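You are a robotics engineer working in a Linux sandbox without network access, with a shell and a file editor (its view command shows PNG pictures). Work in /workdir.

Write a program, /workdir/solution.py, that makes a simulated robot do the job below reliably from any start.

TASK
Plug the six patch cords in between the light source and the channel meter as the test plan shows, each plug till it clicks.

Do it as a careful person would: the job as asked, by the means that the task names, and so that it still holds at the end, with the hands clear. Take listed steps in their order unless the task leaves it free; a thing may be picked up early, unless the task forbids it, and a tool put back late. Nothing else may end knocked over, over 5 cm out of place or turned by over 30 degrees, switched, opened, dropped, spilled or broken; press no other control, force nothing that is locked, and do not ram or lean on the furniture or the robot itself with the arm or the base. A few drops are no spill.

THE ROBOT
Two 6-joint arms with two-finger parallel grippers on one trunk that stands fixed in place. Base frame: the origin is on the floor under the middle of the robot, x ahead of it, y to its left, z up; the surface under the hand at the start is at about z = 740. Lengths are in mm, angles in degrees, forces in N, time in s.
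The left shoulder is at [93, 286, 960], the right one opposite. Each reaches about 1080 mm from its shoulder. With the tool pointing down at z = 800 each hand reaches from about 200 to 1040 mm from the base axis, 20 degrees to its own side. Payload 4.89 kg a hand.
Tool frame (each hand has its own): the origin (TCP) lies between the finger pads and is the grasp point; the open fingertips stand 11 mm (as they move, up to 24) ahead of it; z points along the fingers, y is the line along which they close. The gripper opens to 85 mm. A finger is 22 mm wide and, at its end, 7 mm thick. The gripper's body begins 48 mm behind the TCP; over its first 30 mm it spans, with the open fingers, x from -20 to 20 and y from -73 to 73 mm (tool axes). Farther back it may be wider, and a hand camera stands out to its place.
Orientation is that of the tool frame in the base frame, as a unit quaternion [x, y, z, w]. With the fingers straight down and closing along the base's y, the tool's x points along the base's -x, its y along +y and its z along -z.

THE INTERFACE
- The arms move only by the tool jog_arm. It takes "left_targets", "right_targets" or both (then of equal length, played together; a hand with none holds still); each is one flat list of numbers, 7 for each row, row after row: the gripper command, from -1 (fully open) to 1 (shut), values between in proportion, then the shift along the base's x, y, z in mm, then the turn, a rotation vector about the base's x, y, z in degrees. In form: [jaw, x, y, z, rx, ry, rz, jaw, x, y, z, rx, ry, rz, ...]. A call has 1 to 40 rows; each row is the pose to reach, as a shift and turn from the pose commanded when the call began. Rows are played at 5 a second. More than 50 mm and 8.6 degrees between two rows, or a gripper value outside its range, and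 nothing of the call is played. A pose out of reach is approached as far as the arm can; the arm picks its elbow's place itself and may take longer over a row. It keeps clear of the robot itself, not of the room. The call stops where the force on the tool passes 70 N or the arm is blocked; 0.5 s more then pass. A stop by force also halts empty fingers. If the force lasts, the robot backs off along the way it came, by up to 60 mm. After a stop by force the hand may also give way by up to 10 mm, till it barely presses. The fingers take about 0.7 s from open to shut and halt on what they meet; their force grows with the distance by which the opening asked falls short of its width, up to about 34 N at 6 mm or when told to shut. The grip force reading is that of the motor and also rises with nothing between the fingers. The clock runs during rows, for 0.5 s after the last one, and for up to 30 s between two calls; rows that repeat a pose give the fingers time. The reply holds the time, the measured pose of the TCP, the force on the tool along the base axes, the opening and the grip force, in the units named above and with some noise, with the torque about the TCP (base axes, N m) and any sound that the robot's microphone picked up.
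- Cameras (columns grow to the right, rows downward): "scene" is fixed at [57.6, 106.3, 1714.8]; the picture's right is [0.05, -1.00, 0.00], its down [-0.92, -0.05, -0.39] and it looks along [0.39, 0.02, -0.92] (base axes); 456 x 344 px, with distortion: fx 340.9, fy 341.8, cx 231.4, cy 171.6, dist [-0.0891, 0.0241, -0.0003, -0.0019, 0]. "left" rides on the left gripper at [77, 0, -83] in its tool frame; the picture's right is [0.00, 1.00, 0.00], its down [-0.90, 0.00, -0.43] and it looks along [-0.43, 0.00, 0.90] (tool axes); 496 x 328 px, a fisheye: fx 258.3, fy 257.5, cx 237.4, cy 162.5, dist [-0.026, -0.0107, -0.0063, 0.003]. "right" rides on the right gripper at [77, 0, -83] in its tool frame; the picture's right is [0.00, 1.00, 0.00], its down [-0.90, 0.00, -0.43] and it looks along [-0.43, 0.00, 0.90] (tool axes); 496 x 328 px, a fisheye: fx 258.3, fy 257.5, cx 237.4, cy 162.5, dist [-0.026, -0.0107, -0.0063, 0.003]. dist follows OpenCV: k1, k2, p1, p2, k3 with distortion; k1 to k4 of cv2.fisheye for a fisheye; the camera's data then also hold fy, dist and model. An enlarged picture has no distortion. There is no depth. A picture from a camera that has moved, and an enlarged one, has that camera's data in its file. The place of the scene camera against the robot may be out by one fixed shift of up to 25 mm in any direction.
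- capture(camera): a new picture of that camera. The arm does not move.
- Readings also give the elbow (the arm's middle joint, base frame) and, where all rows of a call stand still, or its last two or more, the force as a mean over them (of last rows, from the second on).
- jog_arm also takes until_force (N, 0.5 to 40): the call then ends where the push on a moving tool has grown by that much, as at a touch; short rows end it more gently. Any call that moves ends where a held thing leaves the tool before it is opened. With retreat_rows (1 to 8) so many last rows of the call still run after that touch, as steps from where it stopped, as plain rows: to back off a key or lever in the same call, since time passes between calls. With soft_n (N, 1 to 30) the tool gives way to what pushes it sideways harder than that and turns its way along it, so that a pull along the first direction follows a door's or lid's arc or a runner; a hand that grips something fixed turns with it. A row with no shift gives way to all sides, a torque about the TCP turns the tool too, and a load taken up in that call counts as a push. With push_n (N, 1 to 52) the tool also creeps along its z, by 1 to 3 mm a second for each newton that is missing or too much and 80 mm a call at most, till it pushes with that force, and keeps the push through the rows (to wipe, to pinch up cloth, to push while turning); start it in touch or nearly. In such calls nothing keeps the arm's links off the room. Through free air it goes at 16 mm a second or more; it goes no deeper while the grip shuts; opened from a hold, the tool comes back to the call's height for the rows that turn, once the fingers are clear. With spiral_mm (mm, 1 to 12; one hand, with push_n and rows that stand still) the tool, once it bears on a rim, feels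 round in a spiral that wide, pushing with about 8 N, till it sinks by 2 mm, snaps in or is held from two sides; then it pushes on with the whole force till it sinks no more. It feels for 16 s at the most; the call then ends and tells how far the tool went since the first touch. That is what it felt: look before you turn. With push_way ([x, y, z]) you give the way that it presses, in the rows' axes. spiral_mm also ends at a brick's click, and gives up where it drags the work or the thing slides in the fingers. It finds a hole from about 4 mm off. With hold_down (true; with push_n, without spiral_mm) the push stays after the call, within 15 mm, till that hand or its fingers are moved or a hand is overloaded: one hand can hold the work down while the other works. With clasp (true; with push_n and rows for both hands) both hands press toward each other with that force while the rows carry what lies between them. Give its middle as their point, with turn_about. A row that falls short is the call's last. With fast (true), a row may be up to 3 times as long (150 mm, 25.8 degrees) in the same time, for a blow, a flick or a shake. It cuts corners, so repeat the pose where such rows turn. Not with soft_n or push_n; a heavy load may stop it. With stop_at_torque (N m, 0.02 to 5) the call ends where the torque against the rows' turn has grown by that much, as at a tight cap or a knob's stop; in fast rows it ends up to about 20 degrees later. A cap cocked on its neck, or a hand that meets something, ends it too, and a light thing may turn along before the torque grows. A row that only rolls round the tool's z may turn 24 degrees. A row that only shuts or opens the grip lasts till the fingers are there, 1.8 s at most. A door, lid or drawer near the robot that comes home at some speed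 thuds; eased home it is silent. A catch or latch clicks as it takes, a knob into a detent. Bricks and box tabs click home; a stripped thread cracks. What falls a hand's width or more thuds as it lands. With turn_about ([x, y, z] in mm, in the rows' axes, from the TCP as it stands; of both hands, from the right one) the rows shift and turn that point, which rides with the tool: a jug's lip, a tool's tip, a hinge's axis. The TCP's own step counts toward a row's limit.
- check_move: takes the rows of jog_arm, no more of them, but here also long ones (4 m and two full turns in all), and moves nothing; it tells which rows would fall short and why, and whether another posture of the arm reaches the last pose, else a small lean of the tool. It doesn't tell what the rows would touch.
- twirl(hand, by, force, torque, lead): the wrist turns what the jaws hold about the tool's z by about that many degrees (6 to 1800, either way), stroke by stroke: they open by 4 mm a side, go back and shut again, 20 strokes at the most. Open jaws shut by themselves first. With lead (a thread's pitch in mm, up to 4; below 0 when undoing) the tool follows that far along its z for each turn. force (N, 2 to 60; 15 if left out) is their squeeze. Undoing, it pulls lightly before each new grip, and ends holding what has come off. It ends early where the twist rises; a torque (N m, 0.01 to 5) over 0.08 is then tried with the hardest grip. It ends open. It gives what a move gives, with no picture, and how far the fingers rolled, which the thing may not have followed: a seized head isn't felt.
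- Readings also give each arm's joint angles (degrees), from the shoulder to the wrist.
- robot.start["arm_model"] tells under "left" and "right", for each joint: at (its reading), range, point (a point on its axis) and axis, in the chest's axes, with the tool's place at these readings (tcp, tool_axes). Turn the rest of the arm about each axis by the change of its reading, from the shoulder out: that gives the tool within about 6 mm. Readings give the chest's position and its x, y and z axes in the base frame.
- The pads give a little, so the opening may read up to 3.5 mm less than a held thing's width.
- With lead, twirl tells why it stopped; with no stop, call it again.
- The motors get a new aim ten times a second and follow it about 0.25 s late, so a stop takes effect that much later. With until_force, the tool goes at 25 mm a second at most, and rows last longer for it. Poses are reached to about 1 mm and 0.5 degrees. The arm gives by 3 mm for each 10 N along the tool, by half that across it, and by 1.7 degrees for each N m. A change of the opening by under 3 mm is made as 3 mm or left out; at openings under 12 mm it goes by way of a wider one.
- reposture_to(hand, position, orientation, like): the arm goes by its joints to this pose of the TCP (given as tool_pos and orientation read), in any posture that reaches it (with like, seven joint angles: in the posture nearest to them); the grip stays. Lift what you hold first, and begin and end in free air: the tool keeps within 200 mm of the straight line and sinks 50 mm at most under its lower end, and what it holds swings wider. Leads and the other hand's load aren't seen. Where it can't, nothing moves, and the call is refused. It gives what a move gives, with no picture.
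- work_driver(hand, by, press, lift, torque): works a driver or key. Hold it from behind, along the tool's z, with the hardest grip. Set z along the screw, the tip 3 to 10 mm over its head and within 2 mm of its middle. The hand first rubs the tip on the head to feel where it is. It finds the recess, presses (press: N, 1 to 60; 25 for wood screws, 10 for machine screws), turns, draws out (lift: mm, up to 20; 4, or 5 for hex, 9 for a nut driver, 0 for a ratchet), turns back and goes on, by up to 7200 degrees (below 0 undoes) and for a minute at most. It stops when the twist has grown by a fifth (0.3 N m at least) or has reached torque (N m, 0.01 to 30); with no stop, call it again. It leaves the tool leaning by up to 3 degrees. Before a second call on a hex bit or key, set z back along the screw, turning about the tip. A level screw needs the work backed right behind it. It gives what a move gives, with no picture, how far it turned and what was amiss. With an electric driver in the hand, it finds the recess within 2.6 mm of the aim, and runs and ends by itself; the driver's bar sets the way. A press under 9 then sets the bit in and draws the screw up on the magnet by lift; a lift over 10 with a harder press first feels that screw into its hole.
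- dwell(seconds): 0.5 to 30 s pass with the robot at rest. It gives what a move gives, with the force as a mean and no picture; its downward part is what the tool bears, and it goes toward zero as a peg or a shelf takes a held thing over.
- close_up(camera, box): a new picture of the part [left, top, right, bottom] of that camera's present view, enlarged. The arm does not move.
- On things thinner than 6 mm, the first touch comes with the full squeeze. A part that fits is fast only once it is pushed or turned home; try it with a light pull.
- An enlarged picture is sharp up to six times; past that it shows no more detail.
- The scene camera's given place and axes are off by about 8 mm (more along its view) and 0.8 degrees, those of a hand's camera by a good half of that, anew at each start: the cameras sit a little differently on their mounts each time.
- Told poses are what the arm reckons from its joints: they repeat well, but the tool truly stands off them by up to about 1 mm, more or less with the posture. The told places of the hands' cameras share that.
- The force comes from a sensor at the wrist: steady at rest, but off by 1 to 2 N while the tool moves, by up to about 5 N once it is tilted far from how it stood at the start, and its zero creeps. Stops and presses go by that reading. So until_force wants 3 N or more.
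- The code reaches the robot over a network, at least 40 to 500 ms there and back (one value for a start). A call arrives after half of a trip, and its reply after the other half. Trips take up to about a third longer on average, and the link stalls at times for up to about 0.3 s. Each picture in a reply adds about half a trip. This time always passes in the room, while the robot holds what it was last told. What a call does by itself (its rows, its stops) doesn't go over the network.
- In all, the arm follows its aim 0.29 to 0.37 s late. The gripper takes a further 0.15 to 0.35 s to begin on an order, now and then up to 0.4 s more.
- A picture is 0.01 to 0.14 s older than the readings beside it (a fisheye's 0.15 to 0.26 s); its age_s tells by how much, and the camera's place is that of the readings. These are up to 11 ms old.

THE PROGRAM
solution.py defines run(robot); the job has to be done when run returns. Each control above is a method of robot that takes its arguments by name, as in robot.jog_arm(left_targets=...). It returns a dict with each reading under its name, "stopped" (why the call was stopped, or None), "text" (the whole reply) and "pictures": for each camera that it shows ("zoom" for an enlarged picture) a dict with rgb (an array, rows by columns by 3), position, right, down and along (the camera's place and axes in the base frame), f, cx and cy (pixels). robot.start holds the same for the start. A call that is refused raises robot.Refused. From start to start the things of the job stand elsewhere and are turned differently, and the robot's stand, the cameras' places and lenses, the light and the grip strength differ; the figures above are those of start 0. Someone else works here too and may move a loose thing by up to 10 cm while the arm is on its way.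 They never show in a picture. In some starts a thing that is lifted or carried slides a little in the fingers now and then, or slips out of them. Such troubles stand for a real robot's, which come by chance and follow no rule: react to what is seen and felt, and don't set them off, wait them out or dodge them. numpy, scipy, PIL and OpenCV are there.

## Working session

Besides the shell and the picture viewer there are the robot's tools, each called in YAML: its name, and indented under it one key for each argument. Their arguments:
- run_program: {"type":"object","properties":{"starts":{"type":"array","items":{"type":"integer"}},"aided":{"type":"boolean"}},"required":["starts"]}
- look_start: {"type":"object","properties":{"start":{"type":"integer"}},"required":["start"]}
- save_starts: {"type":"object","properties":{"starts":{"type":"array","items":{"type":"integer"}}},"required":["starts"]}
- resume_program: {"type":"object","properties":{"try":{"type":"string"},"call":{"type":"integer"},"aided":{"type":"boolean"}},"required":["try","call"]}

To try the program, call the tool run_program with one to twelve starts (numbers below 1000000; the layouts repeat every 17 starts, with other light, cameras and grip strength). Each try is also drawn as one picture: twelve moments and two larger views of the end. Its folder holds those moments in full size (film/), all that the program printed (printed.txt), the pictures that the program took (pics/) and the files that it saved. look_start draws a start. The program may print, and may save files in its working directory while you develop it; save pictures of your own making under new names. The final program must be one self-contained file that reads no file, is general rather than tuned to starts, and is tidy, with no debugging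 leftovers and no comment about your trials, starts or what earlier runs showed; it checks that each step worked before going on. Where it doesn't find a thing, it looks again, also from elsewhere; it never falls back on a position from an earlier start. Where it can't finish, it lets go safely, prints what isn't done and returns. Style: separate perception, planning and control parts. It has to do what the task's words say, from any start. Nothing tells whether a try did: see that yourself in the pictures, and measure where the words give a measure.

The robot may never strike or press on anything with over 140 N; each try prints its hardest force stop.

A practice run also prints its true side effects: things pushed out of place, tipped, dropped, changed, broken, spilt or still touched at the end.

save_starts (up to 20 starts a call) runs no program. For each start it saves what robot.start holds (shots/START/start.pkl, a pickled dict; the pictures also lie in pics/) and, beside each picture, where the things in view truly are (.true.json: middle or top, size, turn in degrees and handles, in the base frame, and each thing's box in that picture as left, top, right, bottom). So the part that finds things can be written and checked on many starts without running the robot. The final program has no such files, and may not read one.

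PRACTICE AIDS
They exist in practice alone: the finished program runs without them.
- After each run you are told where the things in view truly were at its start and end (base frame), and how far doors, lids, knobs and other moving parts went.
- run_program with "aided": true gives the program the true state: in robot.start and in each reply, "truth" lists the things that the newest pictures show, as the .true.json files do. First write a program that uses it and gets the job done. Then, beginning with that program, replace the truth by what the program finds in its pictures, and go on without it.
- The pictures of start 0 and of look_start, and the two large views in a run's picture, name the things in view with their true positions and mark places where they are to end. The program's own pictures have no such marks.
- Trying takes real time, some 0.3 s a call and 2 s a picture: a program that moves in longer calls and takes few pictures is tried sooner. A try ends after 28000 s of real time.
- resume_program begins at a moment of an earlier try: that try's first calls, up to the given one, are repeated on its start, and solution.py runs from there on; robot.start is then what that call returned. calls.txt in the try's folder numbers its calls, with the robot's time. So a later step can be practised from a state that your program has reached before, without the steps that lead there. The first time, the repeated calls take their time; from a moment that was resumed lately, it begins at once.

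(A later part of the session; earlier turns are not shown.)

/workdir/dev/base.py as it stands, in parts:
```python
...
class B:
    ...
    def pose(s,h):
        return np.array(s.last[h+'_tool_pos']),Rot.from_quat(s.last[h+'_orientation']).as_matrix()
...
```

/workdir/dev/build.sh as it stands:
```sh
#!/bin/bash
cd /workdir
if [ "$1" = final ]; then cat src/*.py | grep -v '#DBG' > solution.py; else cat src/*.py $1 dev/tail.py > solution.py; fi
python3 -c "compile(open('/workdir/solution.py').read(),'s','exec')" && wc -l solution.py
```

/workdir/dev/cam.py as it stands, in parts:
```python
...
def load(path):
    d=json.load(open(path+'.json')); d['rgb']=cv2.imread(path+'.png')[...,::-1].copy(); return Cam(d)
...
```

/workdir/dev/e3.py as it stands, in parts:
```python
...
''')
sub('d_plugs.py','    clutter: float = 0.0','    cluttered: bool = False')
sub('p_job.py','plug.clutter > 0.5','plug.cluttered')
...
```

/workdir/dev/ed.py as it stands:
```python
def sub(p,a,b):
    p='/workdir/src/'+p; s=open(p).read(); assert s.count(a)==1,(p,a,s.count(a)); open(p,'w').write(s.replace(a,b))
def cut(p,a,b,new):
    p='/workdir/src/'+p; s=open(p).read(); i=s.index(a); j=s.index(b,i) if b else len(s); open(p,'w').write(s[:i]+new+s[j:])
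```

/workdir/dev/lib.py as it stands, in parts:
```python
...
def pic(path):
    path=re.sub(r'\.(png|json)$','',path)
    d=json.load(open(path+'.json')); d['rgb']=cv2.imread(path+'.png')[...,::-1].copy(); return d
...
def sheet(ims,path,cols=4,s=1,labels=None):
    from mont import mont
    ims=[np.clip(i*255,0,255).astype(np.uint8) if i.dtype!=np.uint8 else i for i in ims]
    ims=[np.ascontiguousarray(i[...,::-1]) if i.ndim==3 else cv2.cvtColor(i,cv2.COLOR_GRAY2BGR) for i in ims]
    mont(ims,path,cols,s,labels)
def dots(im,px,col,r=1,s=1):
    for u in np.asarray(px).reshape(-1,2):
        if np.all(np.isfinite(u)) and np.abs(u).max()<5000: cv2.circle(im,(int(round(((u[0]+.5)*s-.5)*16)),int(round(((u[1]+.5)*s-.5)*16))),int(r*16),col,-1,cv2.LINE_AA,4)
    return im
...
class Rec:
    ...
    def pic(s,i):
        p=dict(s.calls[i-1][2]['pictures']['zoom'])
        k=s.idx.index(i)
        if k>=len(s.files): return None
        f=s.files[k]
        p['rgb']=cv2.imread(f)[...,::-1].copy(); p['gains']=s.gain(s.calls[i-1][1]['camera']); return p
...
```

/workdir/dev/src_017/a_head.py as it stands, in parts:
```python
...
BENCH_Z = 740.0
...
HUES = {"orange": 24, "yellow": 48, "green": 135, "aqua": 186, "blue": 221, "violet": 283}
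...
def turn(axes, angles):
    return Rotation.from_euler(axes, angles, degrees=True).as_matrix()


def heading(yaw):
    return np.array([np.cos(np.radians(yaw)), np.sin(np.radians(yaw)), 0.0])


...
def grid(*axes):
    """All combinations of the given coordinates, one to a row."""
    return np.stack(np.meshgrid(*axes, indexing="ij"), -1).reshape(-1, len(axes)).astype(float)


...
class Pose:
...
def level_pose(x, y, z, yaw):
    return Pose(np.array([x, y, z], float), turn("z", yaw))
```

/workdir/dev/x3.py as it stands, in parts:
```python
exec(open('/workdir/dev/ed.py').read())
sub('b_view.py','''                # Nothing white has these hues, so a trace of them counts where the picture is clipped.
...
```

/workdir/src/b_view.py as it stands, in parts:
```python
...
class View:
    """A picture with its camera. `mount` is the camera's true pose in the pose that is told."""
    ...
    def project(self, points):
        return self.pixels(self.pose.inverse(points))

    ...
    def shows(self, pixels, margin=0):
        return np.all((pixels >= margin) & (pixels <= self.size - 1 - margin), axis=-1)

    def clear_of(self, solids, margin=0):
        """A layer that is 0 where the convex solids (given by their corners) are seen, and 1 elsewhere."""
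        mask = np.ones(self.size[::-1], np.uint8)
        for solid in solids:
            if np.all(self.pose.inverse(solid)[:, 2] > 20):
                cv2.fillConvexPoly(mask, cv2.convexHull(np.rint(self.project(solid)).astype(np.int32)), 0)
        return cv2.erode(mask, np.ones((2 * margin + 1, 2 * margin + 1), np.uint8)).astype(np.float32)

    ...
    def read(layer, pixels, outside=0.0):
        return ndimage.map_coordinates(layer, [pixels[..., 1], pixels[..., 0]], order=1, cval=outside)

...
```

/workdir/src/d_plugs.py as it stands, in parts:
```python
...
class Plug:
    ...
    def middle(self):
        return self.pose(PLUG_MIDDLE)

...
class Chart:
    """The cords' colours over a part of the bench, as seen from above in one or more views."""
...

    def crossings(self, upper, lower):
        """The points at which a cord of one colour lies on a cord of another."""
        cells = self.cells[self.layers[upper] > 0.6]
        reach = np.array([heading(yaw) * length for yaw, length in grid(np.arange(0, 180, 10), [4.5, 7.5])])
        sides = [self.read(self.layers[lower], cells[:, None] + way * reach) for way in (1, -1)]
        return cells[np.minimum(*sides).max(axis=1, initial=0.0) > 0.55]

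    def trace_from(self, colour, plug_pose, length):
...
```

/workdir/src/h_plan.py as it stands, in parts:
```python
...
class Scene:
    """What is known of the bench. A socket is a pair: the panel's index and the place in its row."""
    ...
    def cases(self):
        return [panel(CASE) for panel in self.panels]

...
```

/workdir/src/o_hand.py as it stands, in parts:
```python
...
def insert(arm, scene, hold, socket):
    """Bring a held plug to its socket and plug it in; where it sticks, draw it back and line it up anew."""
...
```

View /workdir/v/a.png

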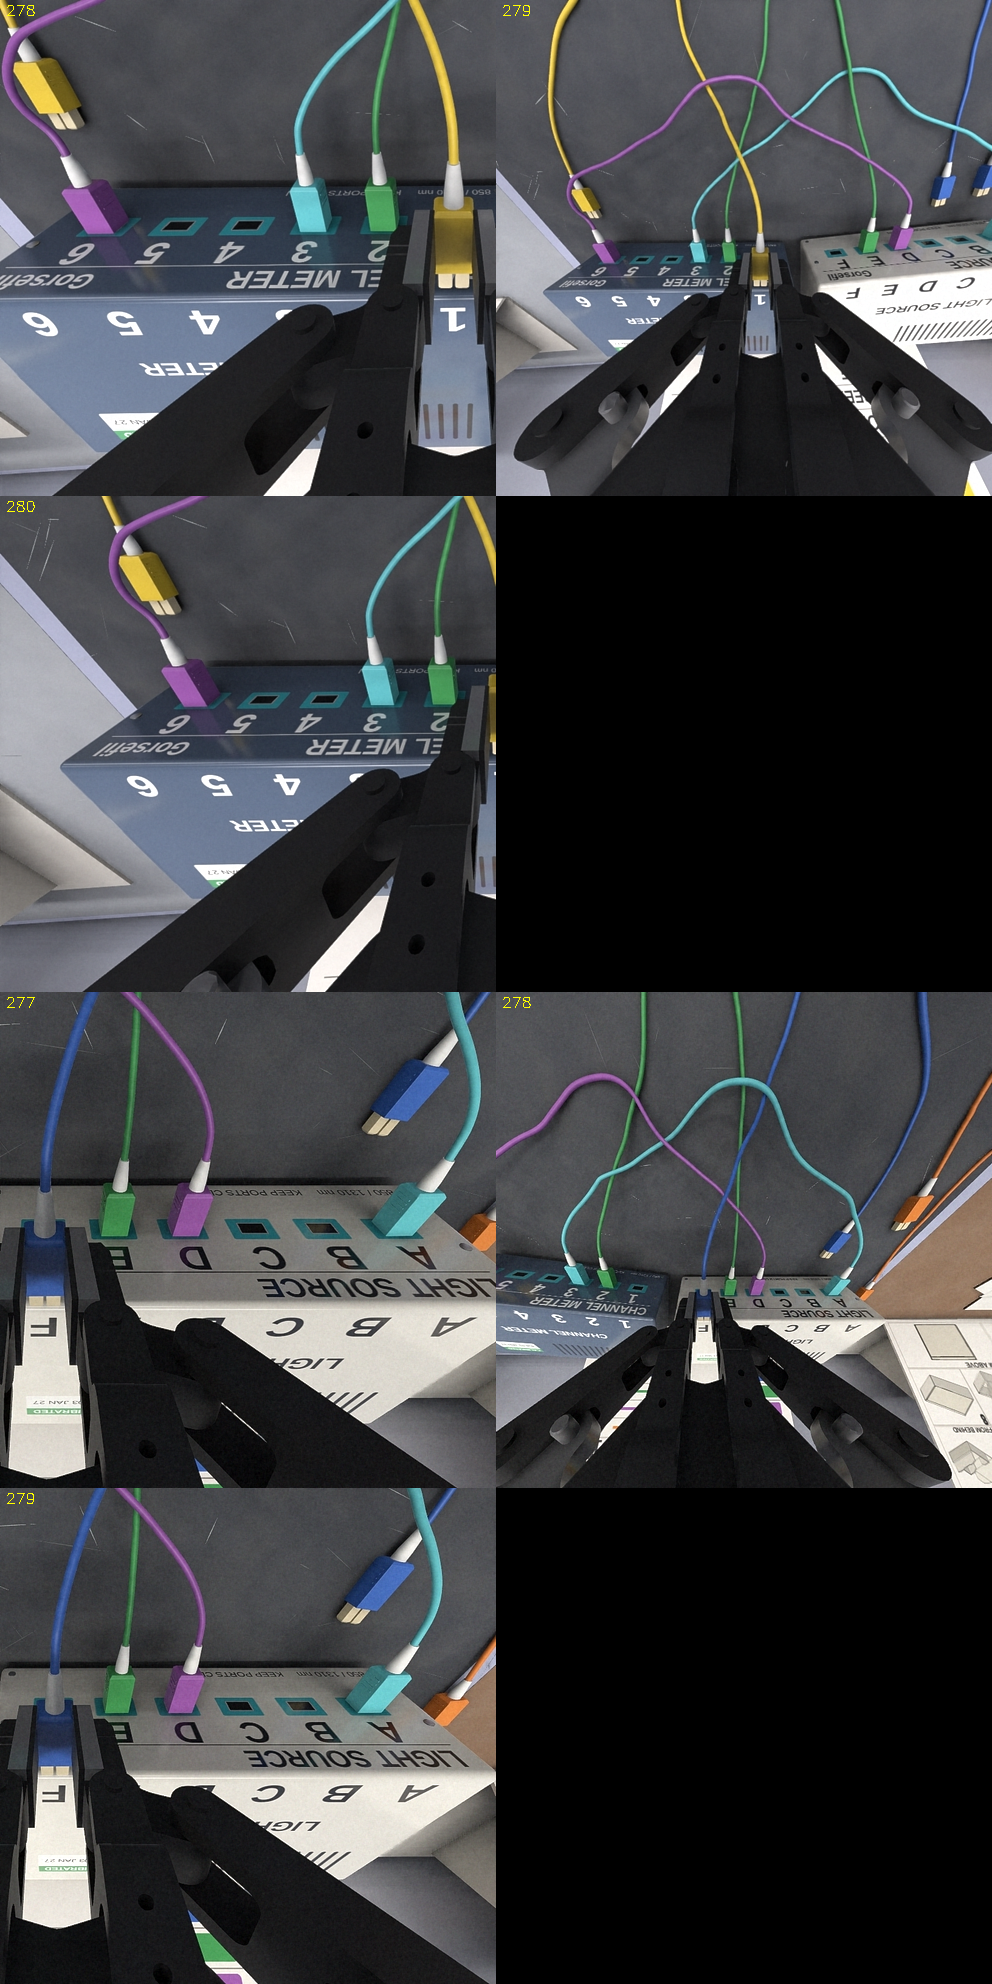

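```bash
cd /workdir && cat dev/t11.py; cat dev/lib.py | head -70; cat dev/resume.py
```

```text
import os
import sys; sys.path.insert(0,'/workdir/dev')
def dbg(*a):
    if a[0]=="costs" and os.environ.get("V"): print(*a)
exec(open('/workdir/dev/lib.py').read())
def euler(pose): return Rotation.from_matrix(pose.R).as_euler("ZYX", degrees=True)
def nums(s): return [float(x) for x in re.findall(r'-?\d+\.\d+',s)]
PLAN={(0,0):'aqua',(1,2):'aqua',(0,1):'yellow',(1,0):'yellow',(0,2):'orange',(1,3):'orange',(0,3):'violet',(1,5):'violet',(0,4):'green',(1,1):'green',(0,5):'blue',(1,4):'blue'}
def scene_of(run,k=0,plugged=()):
    r=Rec(run); mounts={}; panels=[]
    for l in r.log:
        w=l.split()
        if len(w)>2 and w[1]=='cal':
            n=nums(l); mounts[w[2]]=Pose(np.array(n[:3]),turn('ZYX',n[3:6])); panels.append(level_pose(*n[6:10]))
    sc=Scene(panels,dict(PLAN),set(plugged)); l=[l for l in r.log if ' overview ' in l][k]; i=int(l.split()[0]); nv=int(l.split()[-1]) if 'views' in l else 3
    class A:
        pose=Pose(np.zeros(3),np.eye(3)); ids=[i-2*q for q in range(nv)][::-1]+[i,i]
        def travel(s,*a): pass
        def viewpoint(s,*a): pass
        def look(s,*a): j=s.ids.pop(0); return View(r.pic(j),mounts[r.calls[j-1][1]['camera']])
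    look_over_bench(A(),sc)
    return r,mounts,sc
if __name__=='__main__':
  for run in sys.argv[1:]:
    r,mounts,sc=scene_of(run); out=[]; m=sc.middle; t=time.time()
    p=sc.loose[0]; g=insertion_grips(sc,p)
    if g:
        held=squared(g[0].pose.inverse@p.pose); print(held.p,euler(held),(g[0].pose@held).p-p.pose.p, [(l@held)(PLUG_MIDDLE)-m for l in itertools.islice(plan_landings(sc,p,held,[45]),2)])
    print([(d[0].pose.p-m,d[1]) for d in plan_drags(sc,'orange',sc.loose[1])[:2]])
    while sc.loose:
        p,s=choose_task(sc,lambda p,s:-8.0*(not insertion_grips(sc,p)))
        out.append(f"{p.colour[:2]}{p.middle[1]-m[1]:.0f}>{'ABCDEF123456'[s[0]*6+s[1]]}{'' if insertion_grips(sc,p) else '!'}"); sc.loose.remove(p); sc.plugged.add(s)
    print(run,' '.join(out),f'{time.time()-t:.1f}s')
import glob,json,pickle,sys,time,os,re
for _f in sorted(glob.glob('/workdir/src/*.py')): exec(compile(open(_f).read(),_f,'exec'))
np.set_printoptions(precision=2,suppress=True,linewidth=200)
def pic(path):
    path=re.sub(r'\.(png|json)$','',path)
    d=json.load(open(path+'.json')); d['rgb']=cv2.imread(path+'.png')[...,::-1].copy(); return d
def zooms(run): return sorted(glob.glob(f'/workdir/runs/{run}/pics/*zoom.png'))
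def save(path,rgb,s=1):
    if rgb.dtype!=np.uint8: rgb=np.clip(rgb*255,0,255).astype(np.uint8)
    if s!=1: rgb=cv2.resize(rgb,None,fx=s,fy=s,interpolation=cv2.INTER_CUBIC)
    cv2.imwrite(path,rgb[...,::-1] if rgb.ndim==3 else rgb)
def sheet(ims,path,cols=4,s=1,labels=None):
    from mont import mont
    ims=[np.clip(i*255,0,255).astype(np.uint8) if i.dtype!=np.uint8 else i for i in ims]
    ims=[np.ascontiguousarray(i[...,::-1]) if i.ndim==3 else cv2.cvtColor(i,cv2.COLOR_GRAY2BGR) for i in ims]
    mont(ims,path,cols,s,labels)
def dots(im,px,col,r=1,s=1):
    for u in np.asarray(px).reshape(-1,2):
        if np.all(np.isfinite(u)) and np.abs(u).max()<5000: cv2.circle(im,(int(round(((u[0]+.5)*s-.5)*16)),int(round(((u[1]+.5)*s-.5)*16))),int(r*16),col,-1,cv2.LINE_AA,4)
    return im
def ortho(v,pose,w,h,res):
    """pose: x -> image up, y -> image left"""
    i,j=np.meshgrid(np.arange(w),np.arange(h))
    P=pose(np.stack([(h/2-j)*res,(w/2-i)*res,0*i],-1)); uv=v.project(P).astype(np.float32)
    return cv2.remap(v.picture['rgb'],uv[...,0],uv[...,1],cv2.INTER_CUBIC)
COLS=pickle.load(open('/workdir/dev/colours.pkl','rb'))
class Rec:
    def __init__(s,run):
        s.run=run; s.start,s.calls=pickle.load(open(f'/workdir/runs/{run}/rec.pkl','rb'))
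        s.idx=[i for i,c in enumerate(s.calls,1) if c[0]=='close_up']; s.files=zooms(run)
        s.files.sort(key=lambda f:int(os.path.basename(f).split('_')[0]))
        s.files=s.files[max(len(s.files)-len(s.idx),0):]
        s.log=open(f'/workdir/runs/{run}/log.txt').read().split('\n')
    def pic(s,i):
        p=dict(s.calls[i-1][2]['pictures']['zoom'])
        k=s.idx.index(i)
        if k>=len(s.files): return None
        f=s.files[k]
        p['rgb']=cv2.imread(f)[...,::-1].copy(); p['gains']=s.gain(s.calls[i-1][1]['camera']); return p
    def gain(s,cam):
        for l in s.log:
            if ' gains '+cam in l: return np.array([float(x) for x in re.findall(r'\d+\.\d+',l)])
        m=[x['mat']/x['mat'][1] for x in COLS if x['run']==s.run and x['cam']==cam and 'boot' in x]
        g=MAT_TONE/np.nanmedian(m,0) if m else np.ones(3); return g/g.mean()
    def show(s,ids,cols=4,scale=0.75,path='/workdir/v/a.png'):
        ids=[i for i in ids if i in s.idx and s.pic(i) is not None]
        sheet([s.pic(i)['rgb'] for i in ids],path,cols,scale,[str(i) for i in ids])
"""resume.py RUN CALL snippet : replay RUN's own program offline up to CALL, embed its state, build solution.py"""
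import sys,pickle,base64,zlib,glob,os,cv2,numpy as np,types,subprocess
run,N,snippet=sys.argv[1],int(sys.argv[2]),sys.argv[3]
d=f'/workdir/runs/{run}'; start,calls=pickle.load(open(d+'/rec.pkl','rb'))
files=sorted(glob.glob(d+'/pics/*zoom.png'),key=lambda f:int(os.path.basename(f).split('_')[0]))
files=files[max(len(files)-sum(c[0]=="close_up" for c in calls),0):]
mod=types.ModuleType('old'); sys.modules['old']=mod; exec(compile(open(d+'/solution.py').read(),'old','exec'),mod.__dict__)
class Done(BaseException): pass
state={}
def plain(o):
    if type(o).__module__=='old':
        n=type(o).__name__
        if n=='Chart': return ('@Chart',dict(low=o.low,shape=o.cells.shape,layers={k:np.rint(v*255).astype(np.uint8) for k,v in o.layers.items()}))
        return ('@'+n,{k:plain(v) for k,v in o.__dict__.items() if k not in('robot','lens')})
    if type(o) in(list,tuple,set): return type(o)(plain(v) for v in o)
    if type(o) is dict: return {k:plain(v) for k,v in o.items()}
    return o
class R:
    Refused=type('Refused',(Exception,),{}); n=0; z=0
    def __getattr__(s,name):
        def call(**kw):
            if s.n==N:
                f=sys._getframe()
                while f:
                    me=f.f_locals.get('self')
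                    if type(me).__name__=='Job':
                        state.update(scene=plain(me.scene),hold=plain(me.hold),tries=me.tries,side=me.arm.side,arms={k:plain(a) for k,a in me.arms.items()})
                        if 'socket' in f.f_locals: state['socket']=f.f_locals['socket']
                    f=f.f_back
                print('next would be',name); raise Done
            n,k,r,dt=calls[s.n]; s.n+=1; assert n==name,(s.n,n,name)
            if name=='close_up':
                if k['box']!=kw['box']: print('box differs',s.n)
                r=dict(r); r['pictures']={'zoom':dict(r['pictures']['zoom'],rgb=cv2.imread(files[s.z])[...,::-1].copy())}; s.z+=1
            return r
        return call
R.start=start
cache=f'/workdir/dev/state_{run}_{N}.pkl'
if os.path.exists(cache): state=pickle.load(open(cache,'rb'))
else:
    try: mod._run(R())
    except Done: pass
    state['start']=dict(start,pictures={k:dict(v,rgb=v['rgb'].shape) for k,v in start['pictures'].items()}); pickle.dump(state,open(cache,'wb'))
blob=base64.b64encode(zlib.compress(pickle.dumps(state))).decode()
open('/workdir/dev/_resume.py','w').write('''
import pickle,base64,zlib,types
def _build(o):
    if type(o) is tuple and len(o)==2 and isinstance(o[0],str) and o[0][0]=='@':
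        x=object.__new__(globals()[o[0][1:]])
        if o[0]=='@Chart':
            x.low=o[1]['low']; s=o[1]['shape']; x.cells=grid(x.low[0]+1.5*np.arange(s[0]),x.low[1]+1.5*np.arange(s[1]),[BENCH_Z+2]).reshape(s); x.layers={k:(v/255).astype(np.float32) for k,v in o[1]['layers'].items()}
        else: x.__dict__.update({k:_build(v) for k,v in o[1].items()})
        return x
    if type(o) in(list,tuple,set): return type(o)(_build(v) for v in o)
    if type(o) is dict: return {k:_build(v) for k,v in o.items()}
    return o
def run(robot):
    S=pickle.loads(zlib.decompress(base64.b64decode("'''+blob+'''")))
    for p in S['start']['pictures'].values(): p['rgb']=np.zeros(p['rgb'],np.uint8)
    now=robot.start; robot.start=S['start']; job=Job(robot); robot.start=now
    for k,a in job.arms.items():
        a.__dict__.update({k:_build(v) for k,v in S['arms'][k][1].items()})
    scene=job.scene=_build(S['scene']); hold=job.hold=_build(S['hold']); job.tries=S['tries']; arm=job.arm=job.arms[S['side']]; socket=S.get('socket'); job.oriented=True
    '''+snippet.replace('\n','\n    ')+'\n')
subprocess.run(['/workdir/dev/build.sh','dev/_resume.py'])
```

```bash
cd /workdir && cat > dev/t40.py <<'EOF'
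# cache charts + ortho images of all overviews of some runs
import sys; sys.path.insert(0,'/workdir/dev')
def dbg(*a): pass
exec(open('/workdir/dev/lib.py').read())
def nums(s): return [float(x) for x in re.findall(r'-?\d+\.\d+',s)]
out=[]
for run in sys.argv[2:]:
    r=Rec(run); mounts={}; panels=[]
    for l in r.log:
        w=l.split()
        if len(w)>2 and w[1]=='cal':
            n=nums(l); mounts[w[2]]=Pose(np.array(n[:3]),turn('ZYX',n[3:6])); panels.append(level_pose(*n[6:10]))
    sc=Scene(panels); middle=np.array([sc.middle[0]-105,sc.middle[1],BENCH_Z])
    for l in [l for l in r.log if ' overview ' in l][:7]:
        i=int(l.split()[0]); nv=int(l.split()[-1]); ids=[j for j in r.idx if j<=i][-nv:][:3]
        views=[View(r.pic(j),mounts[r.calls[j-1][1]['camera']]) for j in ids]
        ch=Chart(views,[v.clear_of(sc.cases(),2) for v in views],middle[:2]-[215,450],middle[:2]+[215,450])
        P=grid(np.arange(0,430,0.75)+ch.low[0],np.arange(0,900,0.75)+ch.low[1],[BENCH_Z+2]).reshape(574,1200,3)
        near=np.argmin([np.where(v.shows(v.project(P),1),np.linalg.norm(P-v.pose.p,axis=-1),1e9) for v in views],0)
        ims=[]
        for v in views:
            uv=v.project(P).astype(np.float32); ims.append(cv2.remap(v.picture['rgb'],uv[...,0],uv[...,1],cv2.INTER_CUBIC))
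        out.append(dict(run=run,i=i,low=ch.low,shape=ch.cells.shape,layers={k:np.rint(v*255).astype(np.uint8) for k,v in ch.layers.items()},im=cv2.imencode('.png',np.choose(near[...,None],ims))[1],line=l))
pickle.dump(out,open(sys.argv[1],'wb'))
EOF
(python3 dev/t40.py dev/ch1.pkl 021_start51 021_start52 021_start54 021_start55 017_start13 017_start41 017_start44 & python3 dev/t40.py dev/ch2.pkl 021_start60 021_start61 021_start64 021_start66 017_start49 017_start50 016_start13; wait)
cat > dev/t41.py <<'EOF'
import sys; sys.path.insert(0,'/workdir/dev')
def dbg(*a): pass
exec(open('/workdir/dev/lib.py').read())
D=pickle.load(open('dev/ch1.pkl','rb'))+pickle.load(open('dev/ch2.pkl','rb'))
def chart(d):
    x=object.__new__(Chart); x.low=d['low']; s=d['shape']; x.cells=grid(x.low[0]+1.5*np.arange(s[0]),x.low[1]+1.5*np.arange(s[1]),[BENCH_Z+2]).reshape(s); x.layers={k:(v/255).astype(np.float32) for k,v in d['layers'].items()}; return x
if __name__=='__main__':
  ims=[];labs=[];tot=0
  for d in D:
    ch=chart(d); im=None
    for a,b in itertools.combinations(HUES,2):
        A,B=ch.crossings(a,b),ch.crossings(b,a); tot+=bool(len(A)or len(B))
        if len(A) and len(B):
            dist=np.linalg.norm(A[:,None]-B,axis=-1)
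            if dist.min()<25:
                k=np.unravel_index(dist.argmin(),dist.shape); c=(A[k[0]]+B[k[1]])/2
                im=cv2.imdecode(d['im'],1); u=((c[:2]-ch.low)/0.75).round().astype(int); R=40
                crop=cv2.resize(np.pad(im,((R,R),(R,R),(0,0)))[u[0]:u[0]+2*R,u[1]:u[1]+2*R],None,fx=2.5,fy=2.5,interpolation=cv2.INTER_CUBIC)
                for pts,col in ((A,(255,255,255)),(B,(255,0,0))): dots(crop,(((pts[:,:2]-ch.low)/0.75-u+R))[:,::-1],col,1,2.5)
                ims.append(crop); labs.append(f"{d['run'][-2:]}:{d['i']} {a[:2]}{len(A)} {b[:2]}{len(B)}")
  print(len(ims),tot); sheet(ims[:48],'/workdir/v/a.png',8,1,labs[:48])
EOF
python3 dev/t41.py
```

```text
Traceback (most recent call last):
  File "/workdir/dev/t40.py", line 15, in <module>
    i=int(l.split()[0]); nv=int(l.split()[-1]); ids=[j for j in r.idx if j<=i][-nv:][:3]
                            ~~~^^^^^^^^^^^^^^^
ValueError: invalid literal for int() with base 10: 'vi0.94/0.0(454,-41,30)'
Traceback (most recent call last):
  File "/workdir/dev/t41.py", line 4, in <module>
    D=pickle.load(open('dev/ch1.pkl','rb'))+pickle.load(open('dev/ch2.pkl','rb'))
                                                        ~~~~^^^^^^^^^^^^^^^^^^^^
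FileNotFoundError: [Errno 2] No such file or directory: 'dev/ch2.pkl'
```

View /workdir/v/a.png

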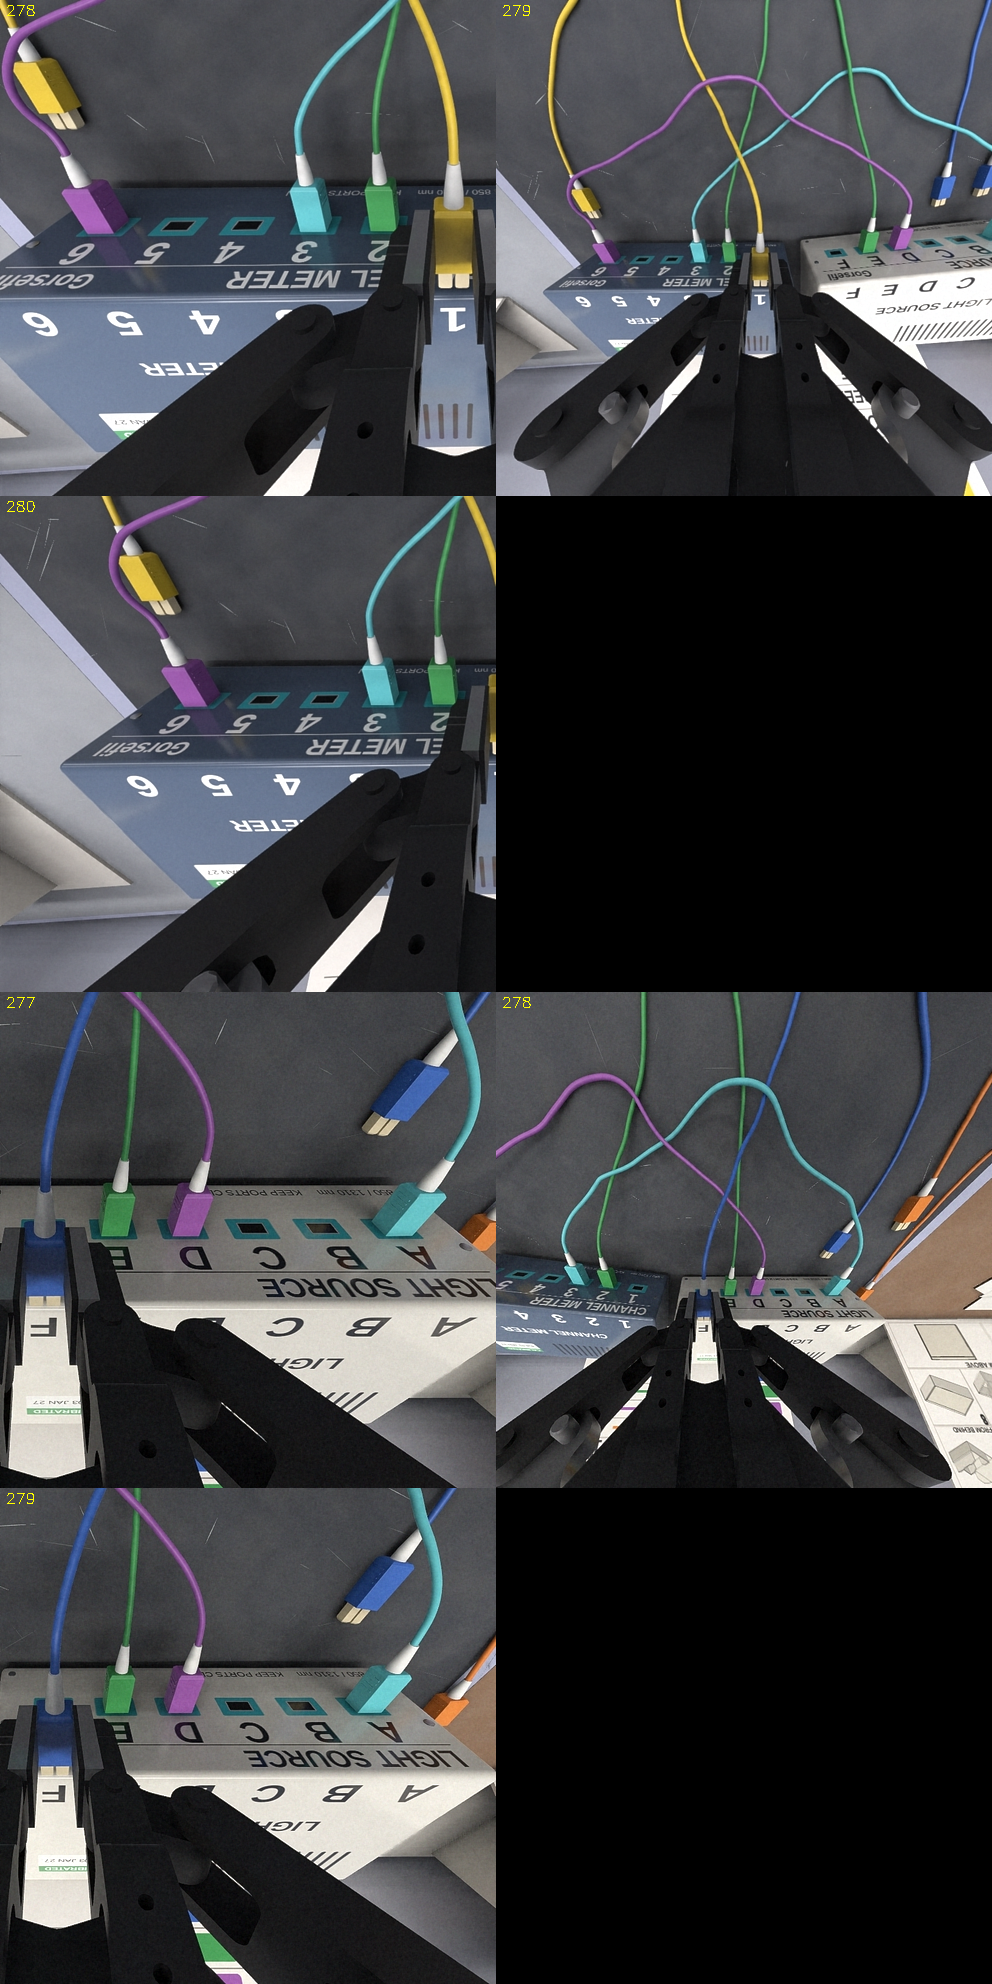

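```bash
cd /workdir && (python3 dev/t40.py dev/ch2.pkl 021_start60 021_start61 021_start64 021_start66 017_start49 017_start50; wait) && python3 dev/t41.py
```

```text
145 287
```

View /workdir/v/a.png

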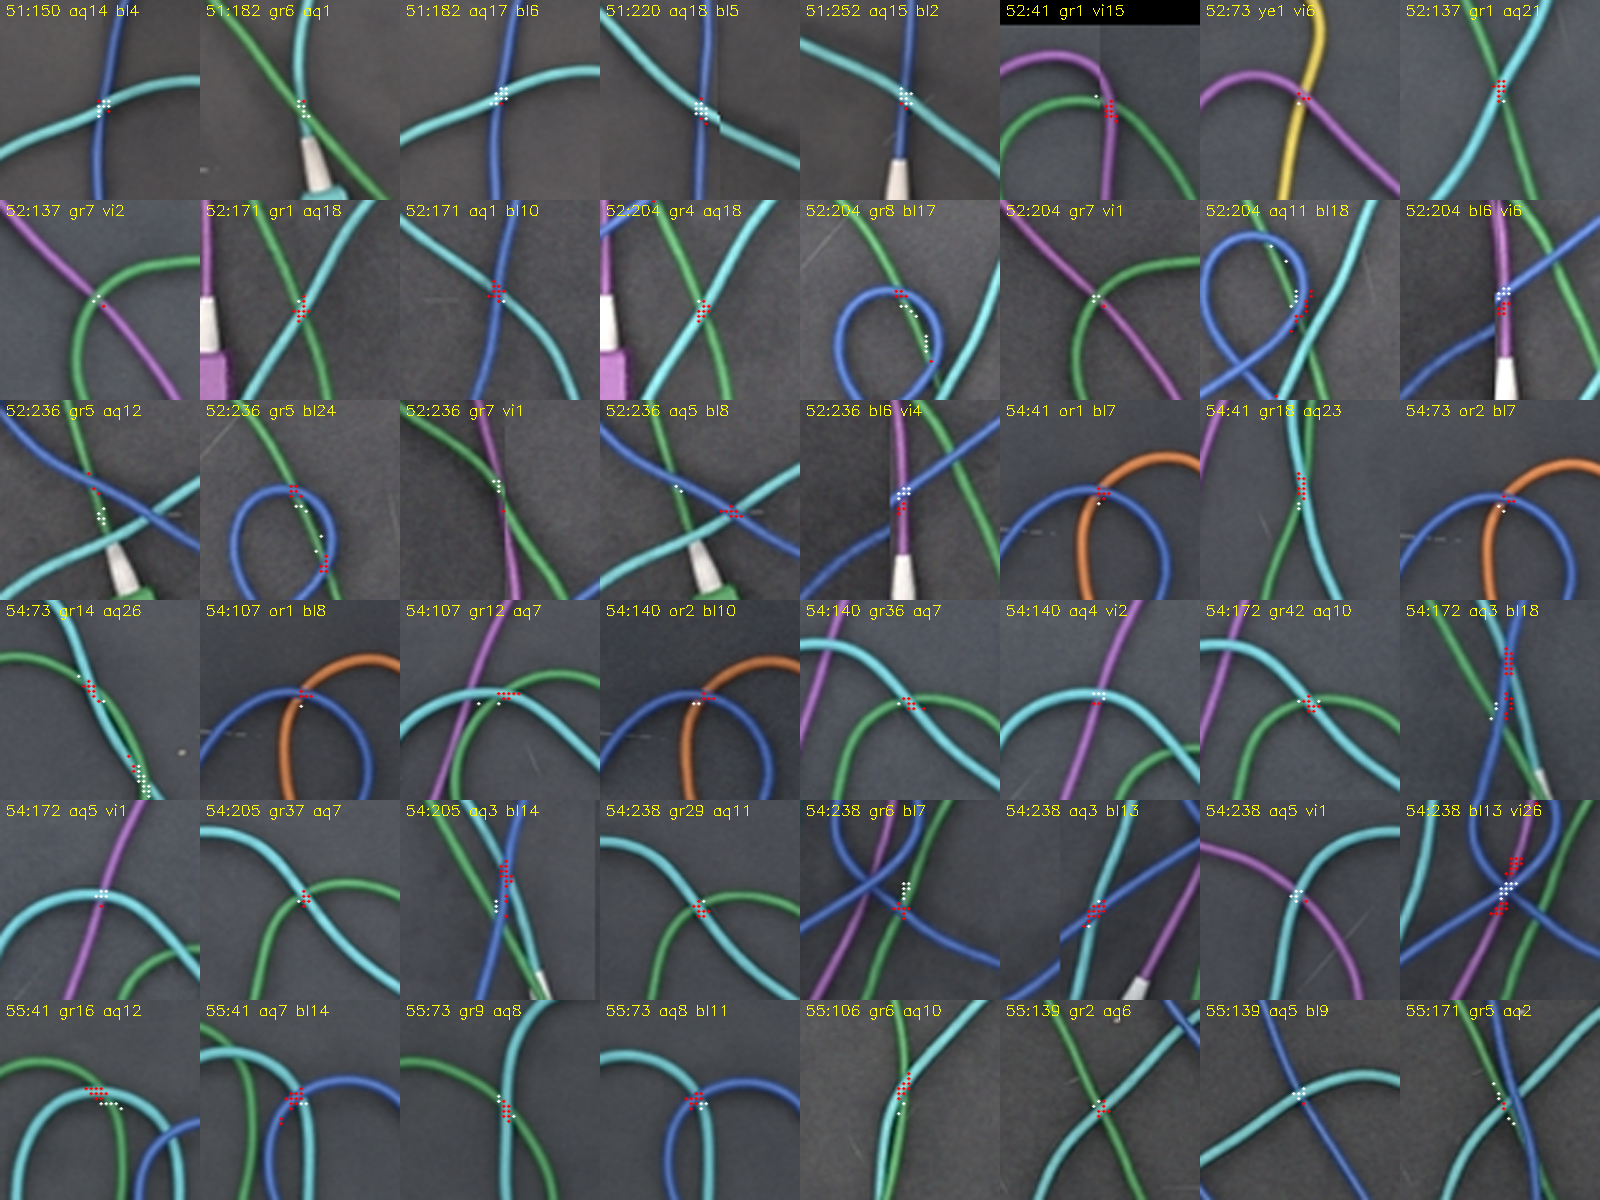

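```bash
cd /workdir && cp -r src dev/src_021 && python3 - <<'EOF'
exec(open('/workdir/dev/ed.py').read())
sub('d_plugs.py','''    def crossings(self, upper, lower):
        """The points at which a cord of one colour lies on a cord of another."""
        cells = self.cells[self.layers[upper] > 0.6]
        reach = np.array([heading(yaw) * length for yaw, length in grid(np.arange(0, 180, 10), [4.5, 7.5])])
        sides = [self.read(self.layers[lower], cells[:, None] + way * reach) for way in (1, -1)]
        return cells[np.minimum(*sides).max(axis=1, initial=0.0) > 0.55]
''','''    def between(self, colour, points, reaches):
        """Which points have a colour on two opposite sides, at one of these distances."""
        offsets = np.array([heading(yaw) * reach for yaw, reach in grid(np.arange(0, 180, 10), reaches)])
        sides = [self.read(self.layers[colour], points[:, None] + way * offsets) for way in (1, -1)]
        return np.minimum(*sides).max(axis=1, initial=0.0) > 0.55

    def crossings(self, upper, lower):
        """The points at which a cord of one colour lies on a cord of another; at each crossing the majority decides."""
        votes = []
        for top, bottom in ((upper, lower), (lower, upper)):
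            cells = self.cells[self.layers[top] > 0.6]
            cells = cells[self.between(bottom, cells, [4.5, 7.5])]
            votes.append(cells[self.between(top, cells, [6.0])])
        ayes, noes = (np.sum(np.linalg.norm(votes[0][:, None] - cells, axis=-1) < 14.0, axis=1) for cells in votes)
        return votes[0][ayes > 0.7 * noes]
''')
EOF
python3 dev/t41.py
```

```text
24 258
```

View /workdir/v/a.png

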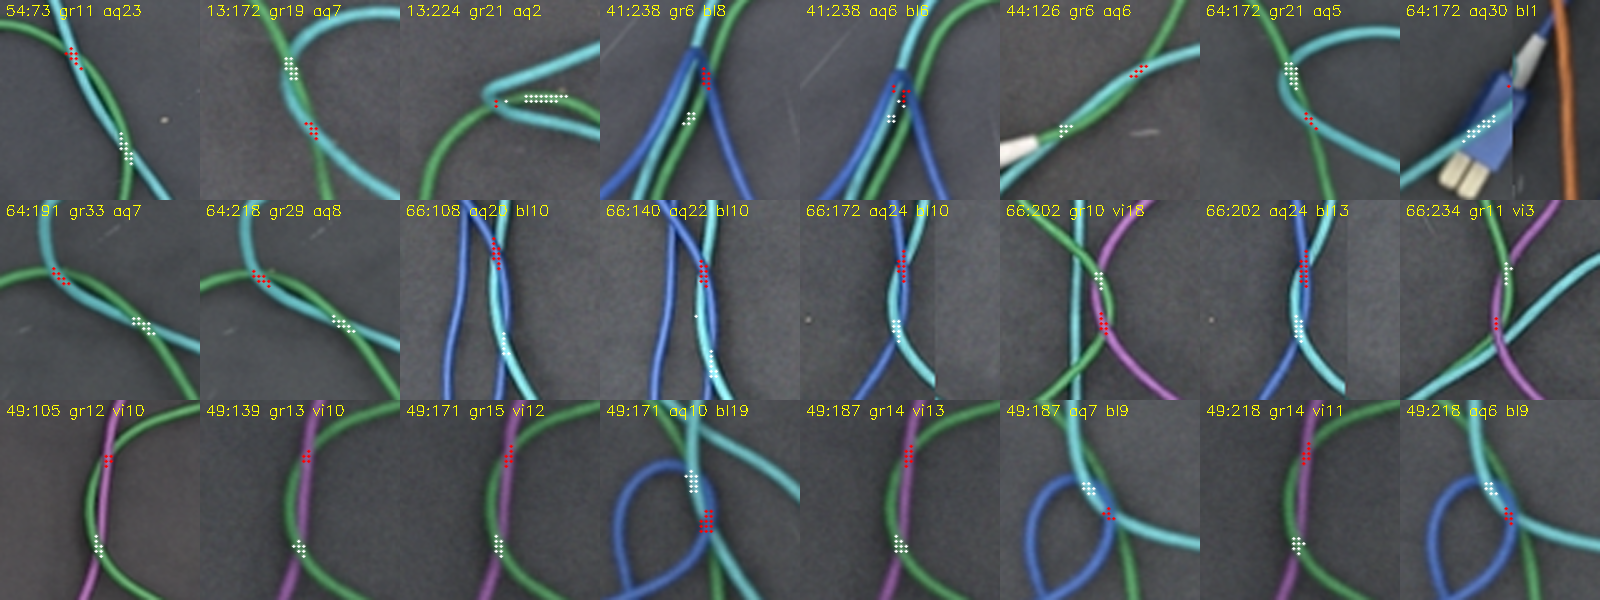

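```bash
cd /workdir && cat > dev/t42.py <<'EOF'
import sys; sys.path.insert(0,'/workdir/dev')
exec(open('/workdir/dev/t41.py').read().split("if __name__")[0])
PAL=dict(orange=(255,128,0),yellow=(255,255,0),green=(0,255,0),aqua=(0,255,255),blue=(60,60,255),violet=(255,0,255))
ims=[];labs=[]
for d in D:
    if f"{d['run'][-2:]}:{d['i']}" not in sys.argv[1:]: continue
    ch=chart(d); im=cv2.imdecode(d['im'],1).copy()
    for a,b in itertools.permutations(HUES,2):
        for p in ch.crossings(a,b):
            u=((p[:2]-ch.low)/0.75).round().astype(int); cv2.circle(im,(int(u[1]),int(u[0])),12,PAL[a],1)
    ims.append(np.ascontiguousarray(im[::-1,::-1][100:,200:1000])); labs.append(f"{d['run'][-2:]}:{d['i']}")
sheet(ims,'/workdir/v/a.png',2,1,labs)
EOF
python3 dev/t42.py 64:41 64:75 64:108 64:140; V=1 python3 dev/t11.py 021_start64 2>&1 | cut -c1-250
```

```text
[-15.45   0.    26.13] [180. -15. 180.] [0. 0. 0.] [array([-140.  ,  100.  ,  -28.52]), array([-120.  ,   80.  ,  -28.52])]
[(array([-120.2 ,  246.66,  -22.2 ]), array([-57.96,  15.53,   0.  ])), (array([-124.79,  244.14,  -22.2 ]), array([-57.96,  15.53,   0.  ]))]
costs or325>02:6.72 gr23>11:6.72 vi-38>15:7.32 gr71>04:8.09 or325>13:8.16 aq119>12:8.48 drags gr71<aq165:0.2 gr71<aq119:0.4 bl267<or325:1.0 bl267<or366:0.8 bl227<or325:0.8 bl227<or366:0.3
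costs gr23>11:6.72 aq165>00:6.72 or366>13:6.96 vi-38>15:7.32 gr71>04:8.29 aq119>12:8.48 drags gr71<aq165:0.2 gr71<aq119:0.4 bl267<or366:0.8 bl227<or366:0.3
costs aq165>00:6.62 or366>13:6.72 aq119>12:7.81 gr71>04:8.19 aq165>12:9.12 vi3>03:9.30 drags gr71<aq165:0.2 gr71<aq119:0.4 bl267<or366:0.8 bl227<or366:0.3
costs gr71>04:6.42 or366>13:6.57 aq119>12:7.61 bl227>05:7.99 vi3>03:9.06 vi-38>15:9.12 drags gr71<aq119:0.4 bl267<or366:0.8 bl227<or366:0.3
costs or366>13:5.05 vi-38>15:5.45 aq119>12:6.35 bl227>05:6.53 ye-127>10:7.04 vi3>03:7.48 drags bl267<or366:0.8 bl227<or366:0.3
costs bl227>05:4.55 vi-38>15:4.75 bl227>14:5.57 aq119>12:5.85 ye-127>10:6.34 vi3>03:6.78 drags 
costs aq119>12:3.47 vi-38>15:3.67 vi3>03:4.10 bl267>14:5.07 ye-127>10:5.27 vi3>15:6.17 drags 
costs vi-38>15:3.03 vi3>03:3.46 ye-127>10:4.63 bl267>14:4.75 vi3>15:5.53 ye-127>01:5.63 drags 
costs vi3>03:2.93 bl267>14:3.90 ye-127>10:6.50 ye-127>01:6.73 ye-175>10:7.33 ye-175>01:9.93 drags 
costs bl267>14:2.73 ye-127>10:2.93 ye-175>10:5.24 ye-127>01:5.33 ye-175>01:7.83 drags 
costs ye-127>10:0.60 ye-127>01:1.60 ye-175>10:2.90 ye-175>01:4.10 drags 
costs ye-175>01:0.40 drags 
021_start64 or218>C gr-83>2 aq59>A gr-36>E or259>4 bl120>F aq13>3 vi-145>6 vi-103>D bl160>5 ye-234>1 ye-281>B 21.9s
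```

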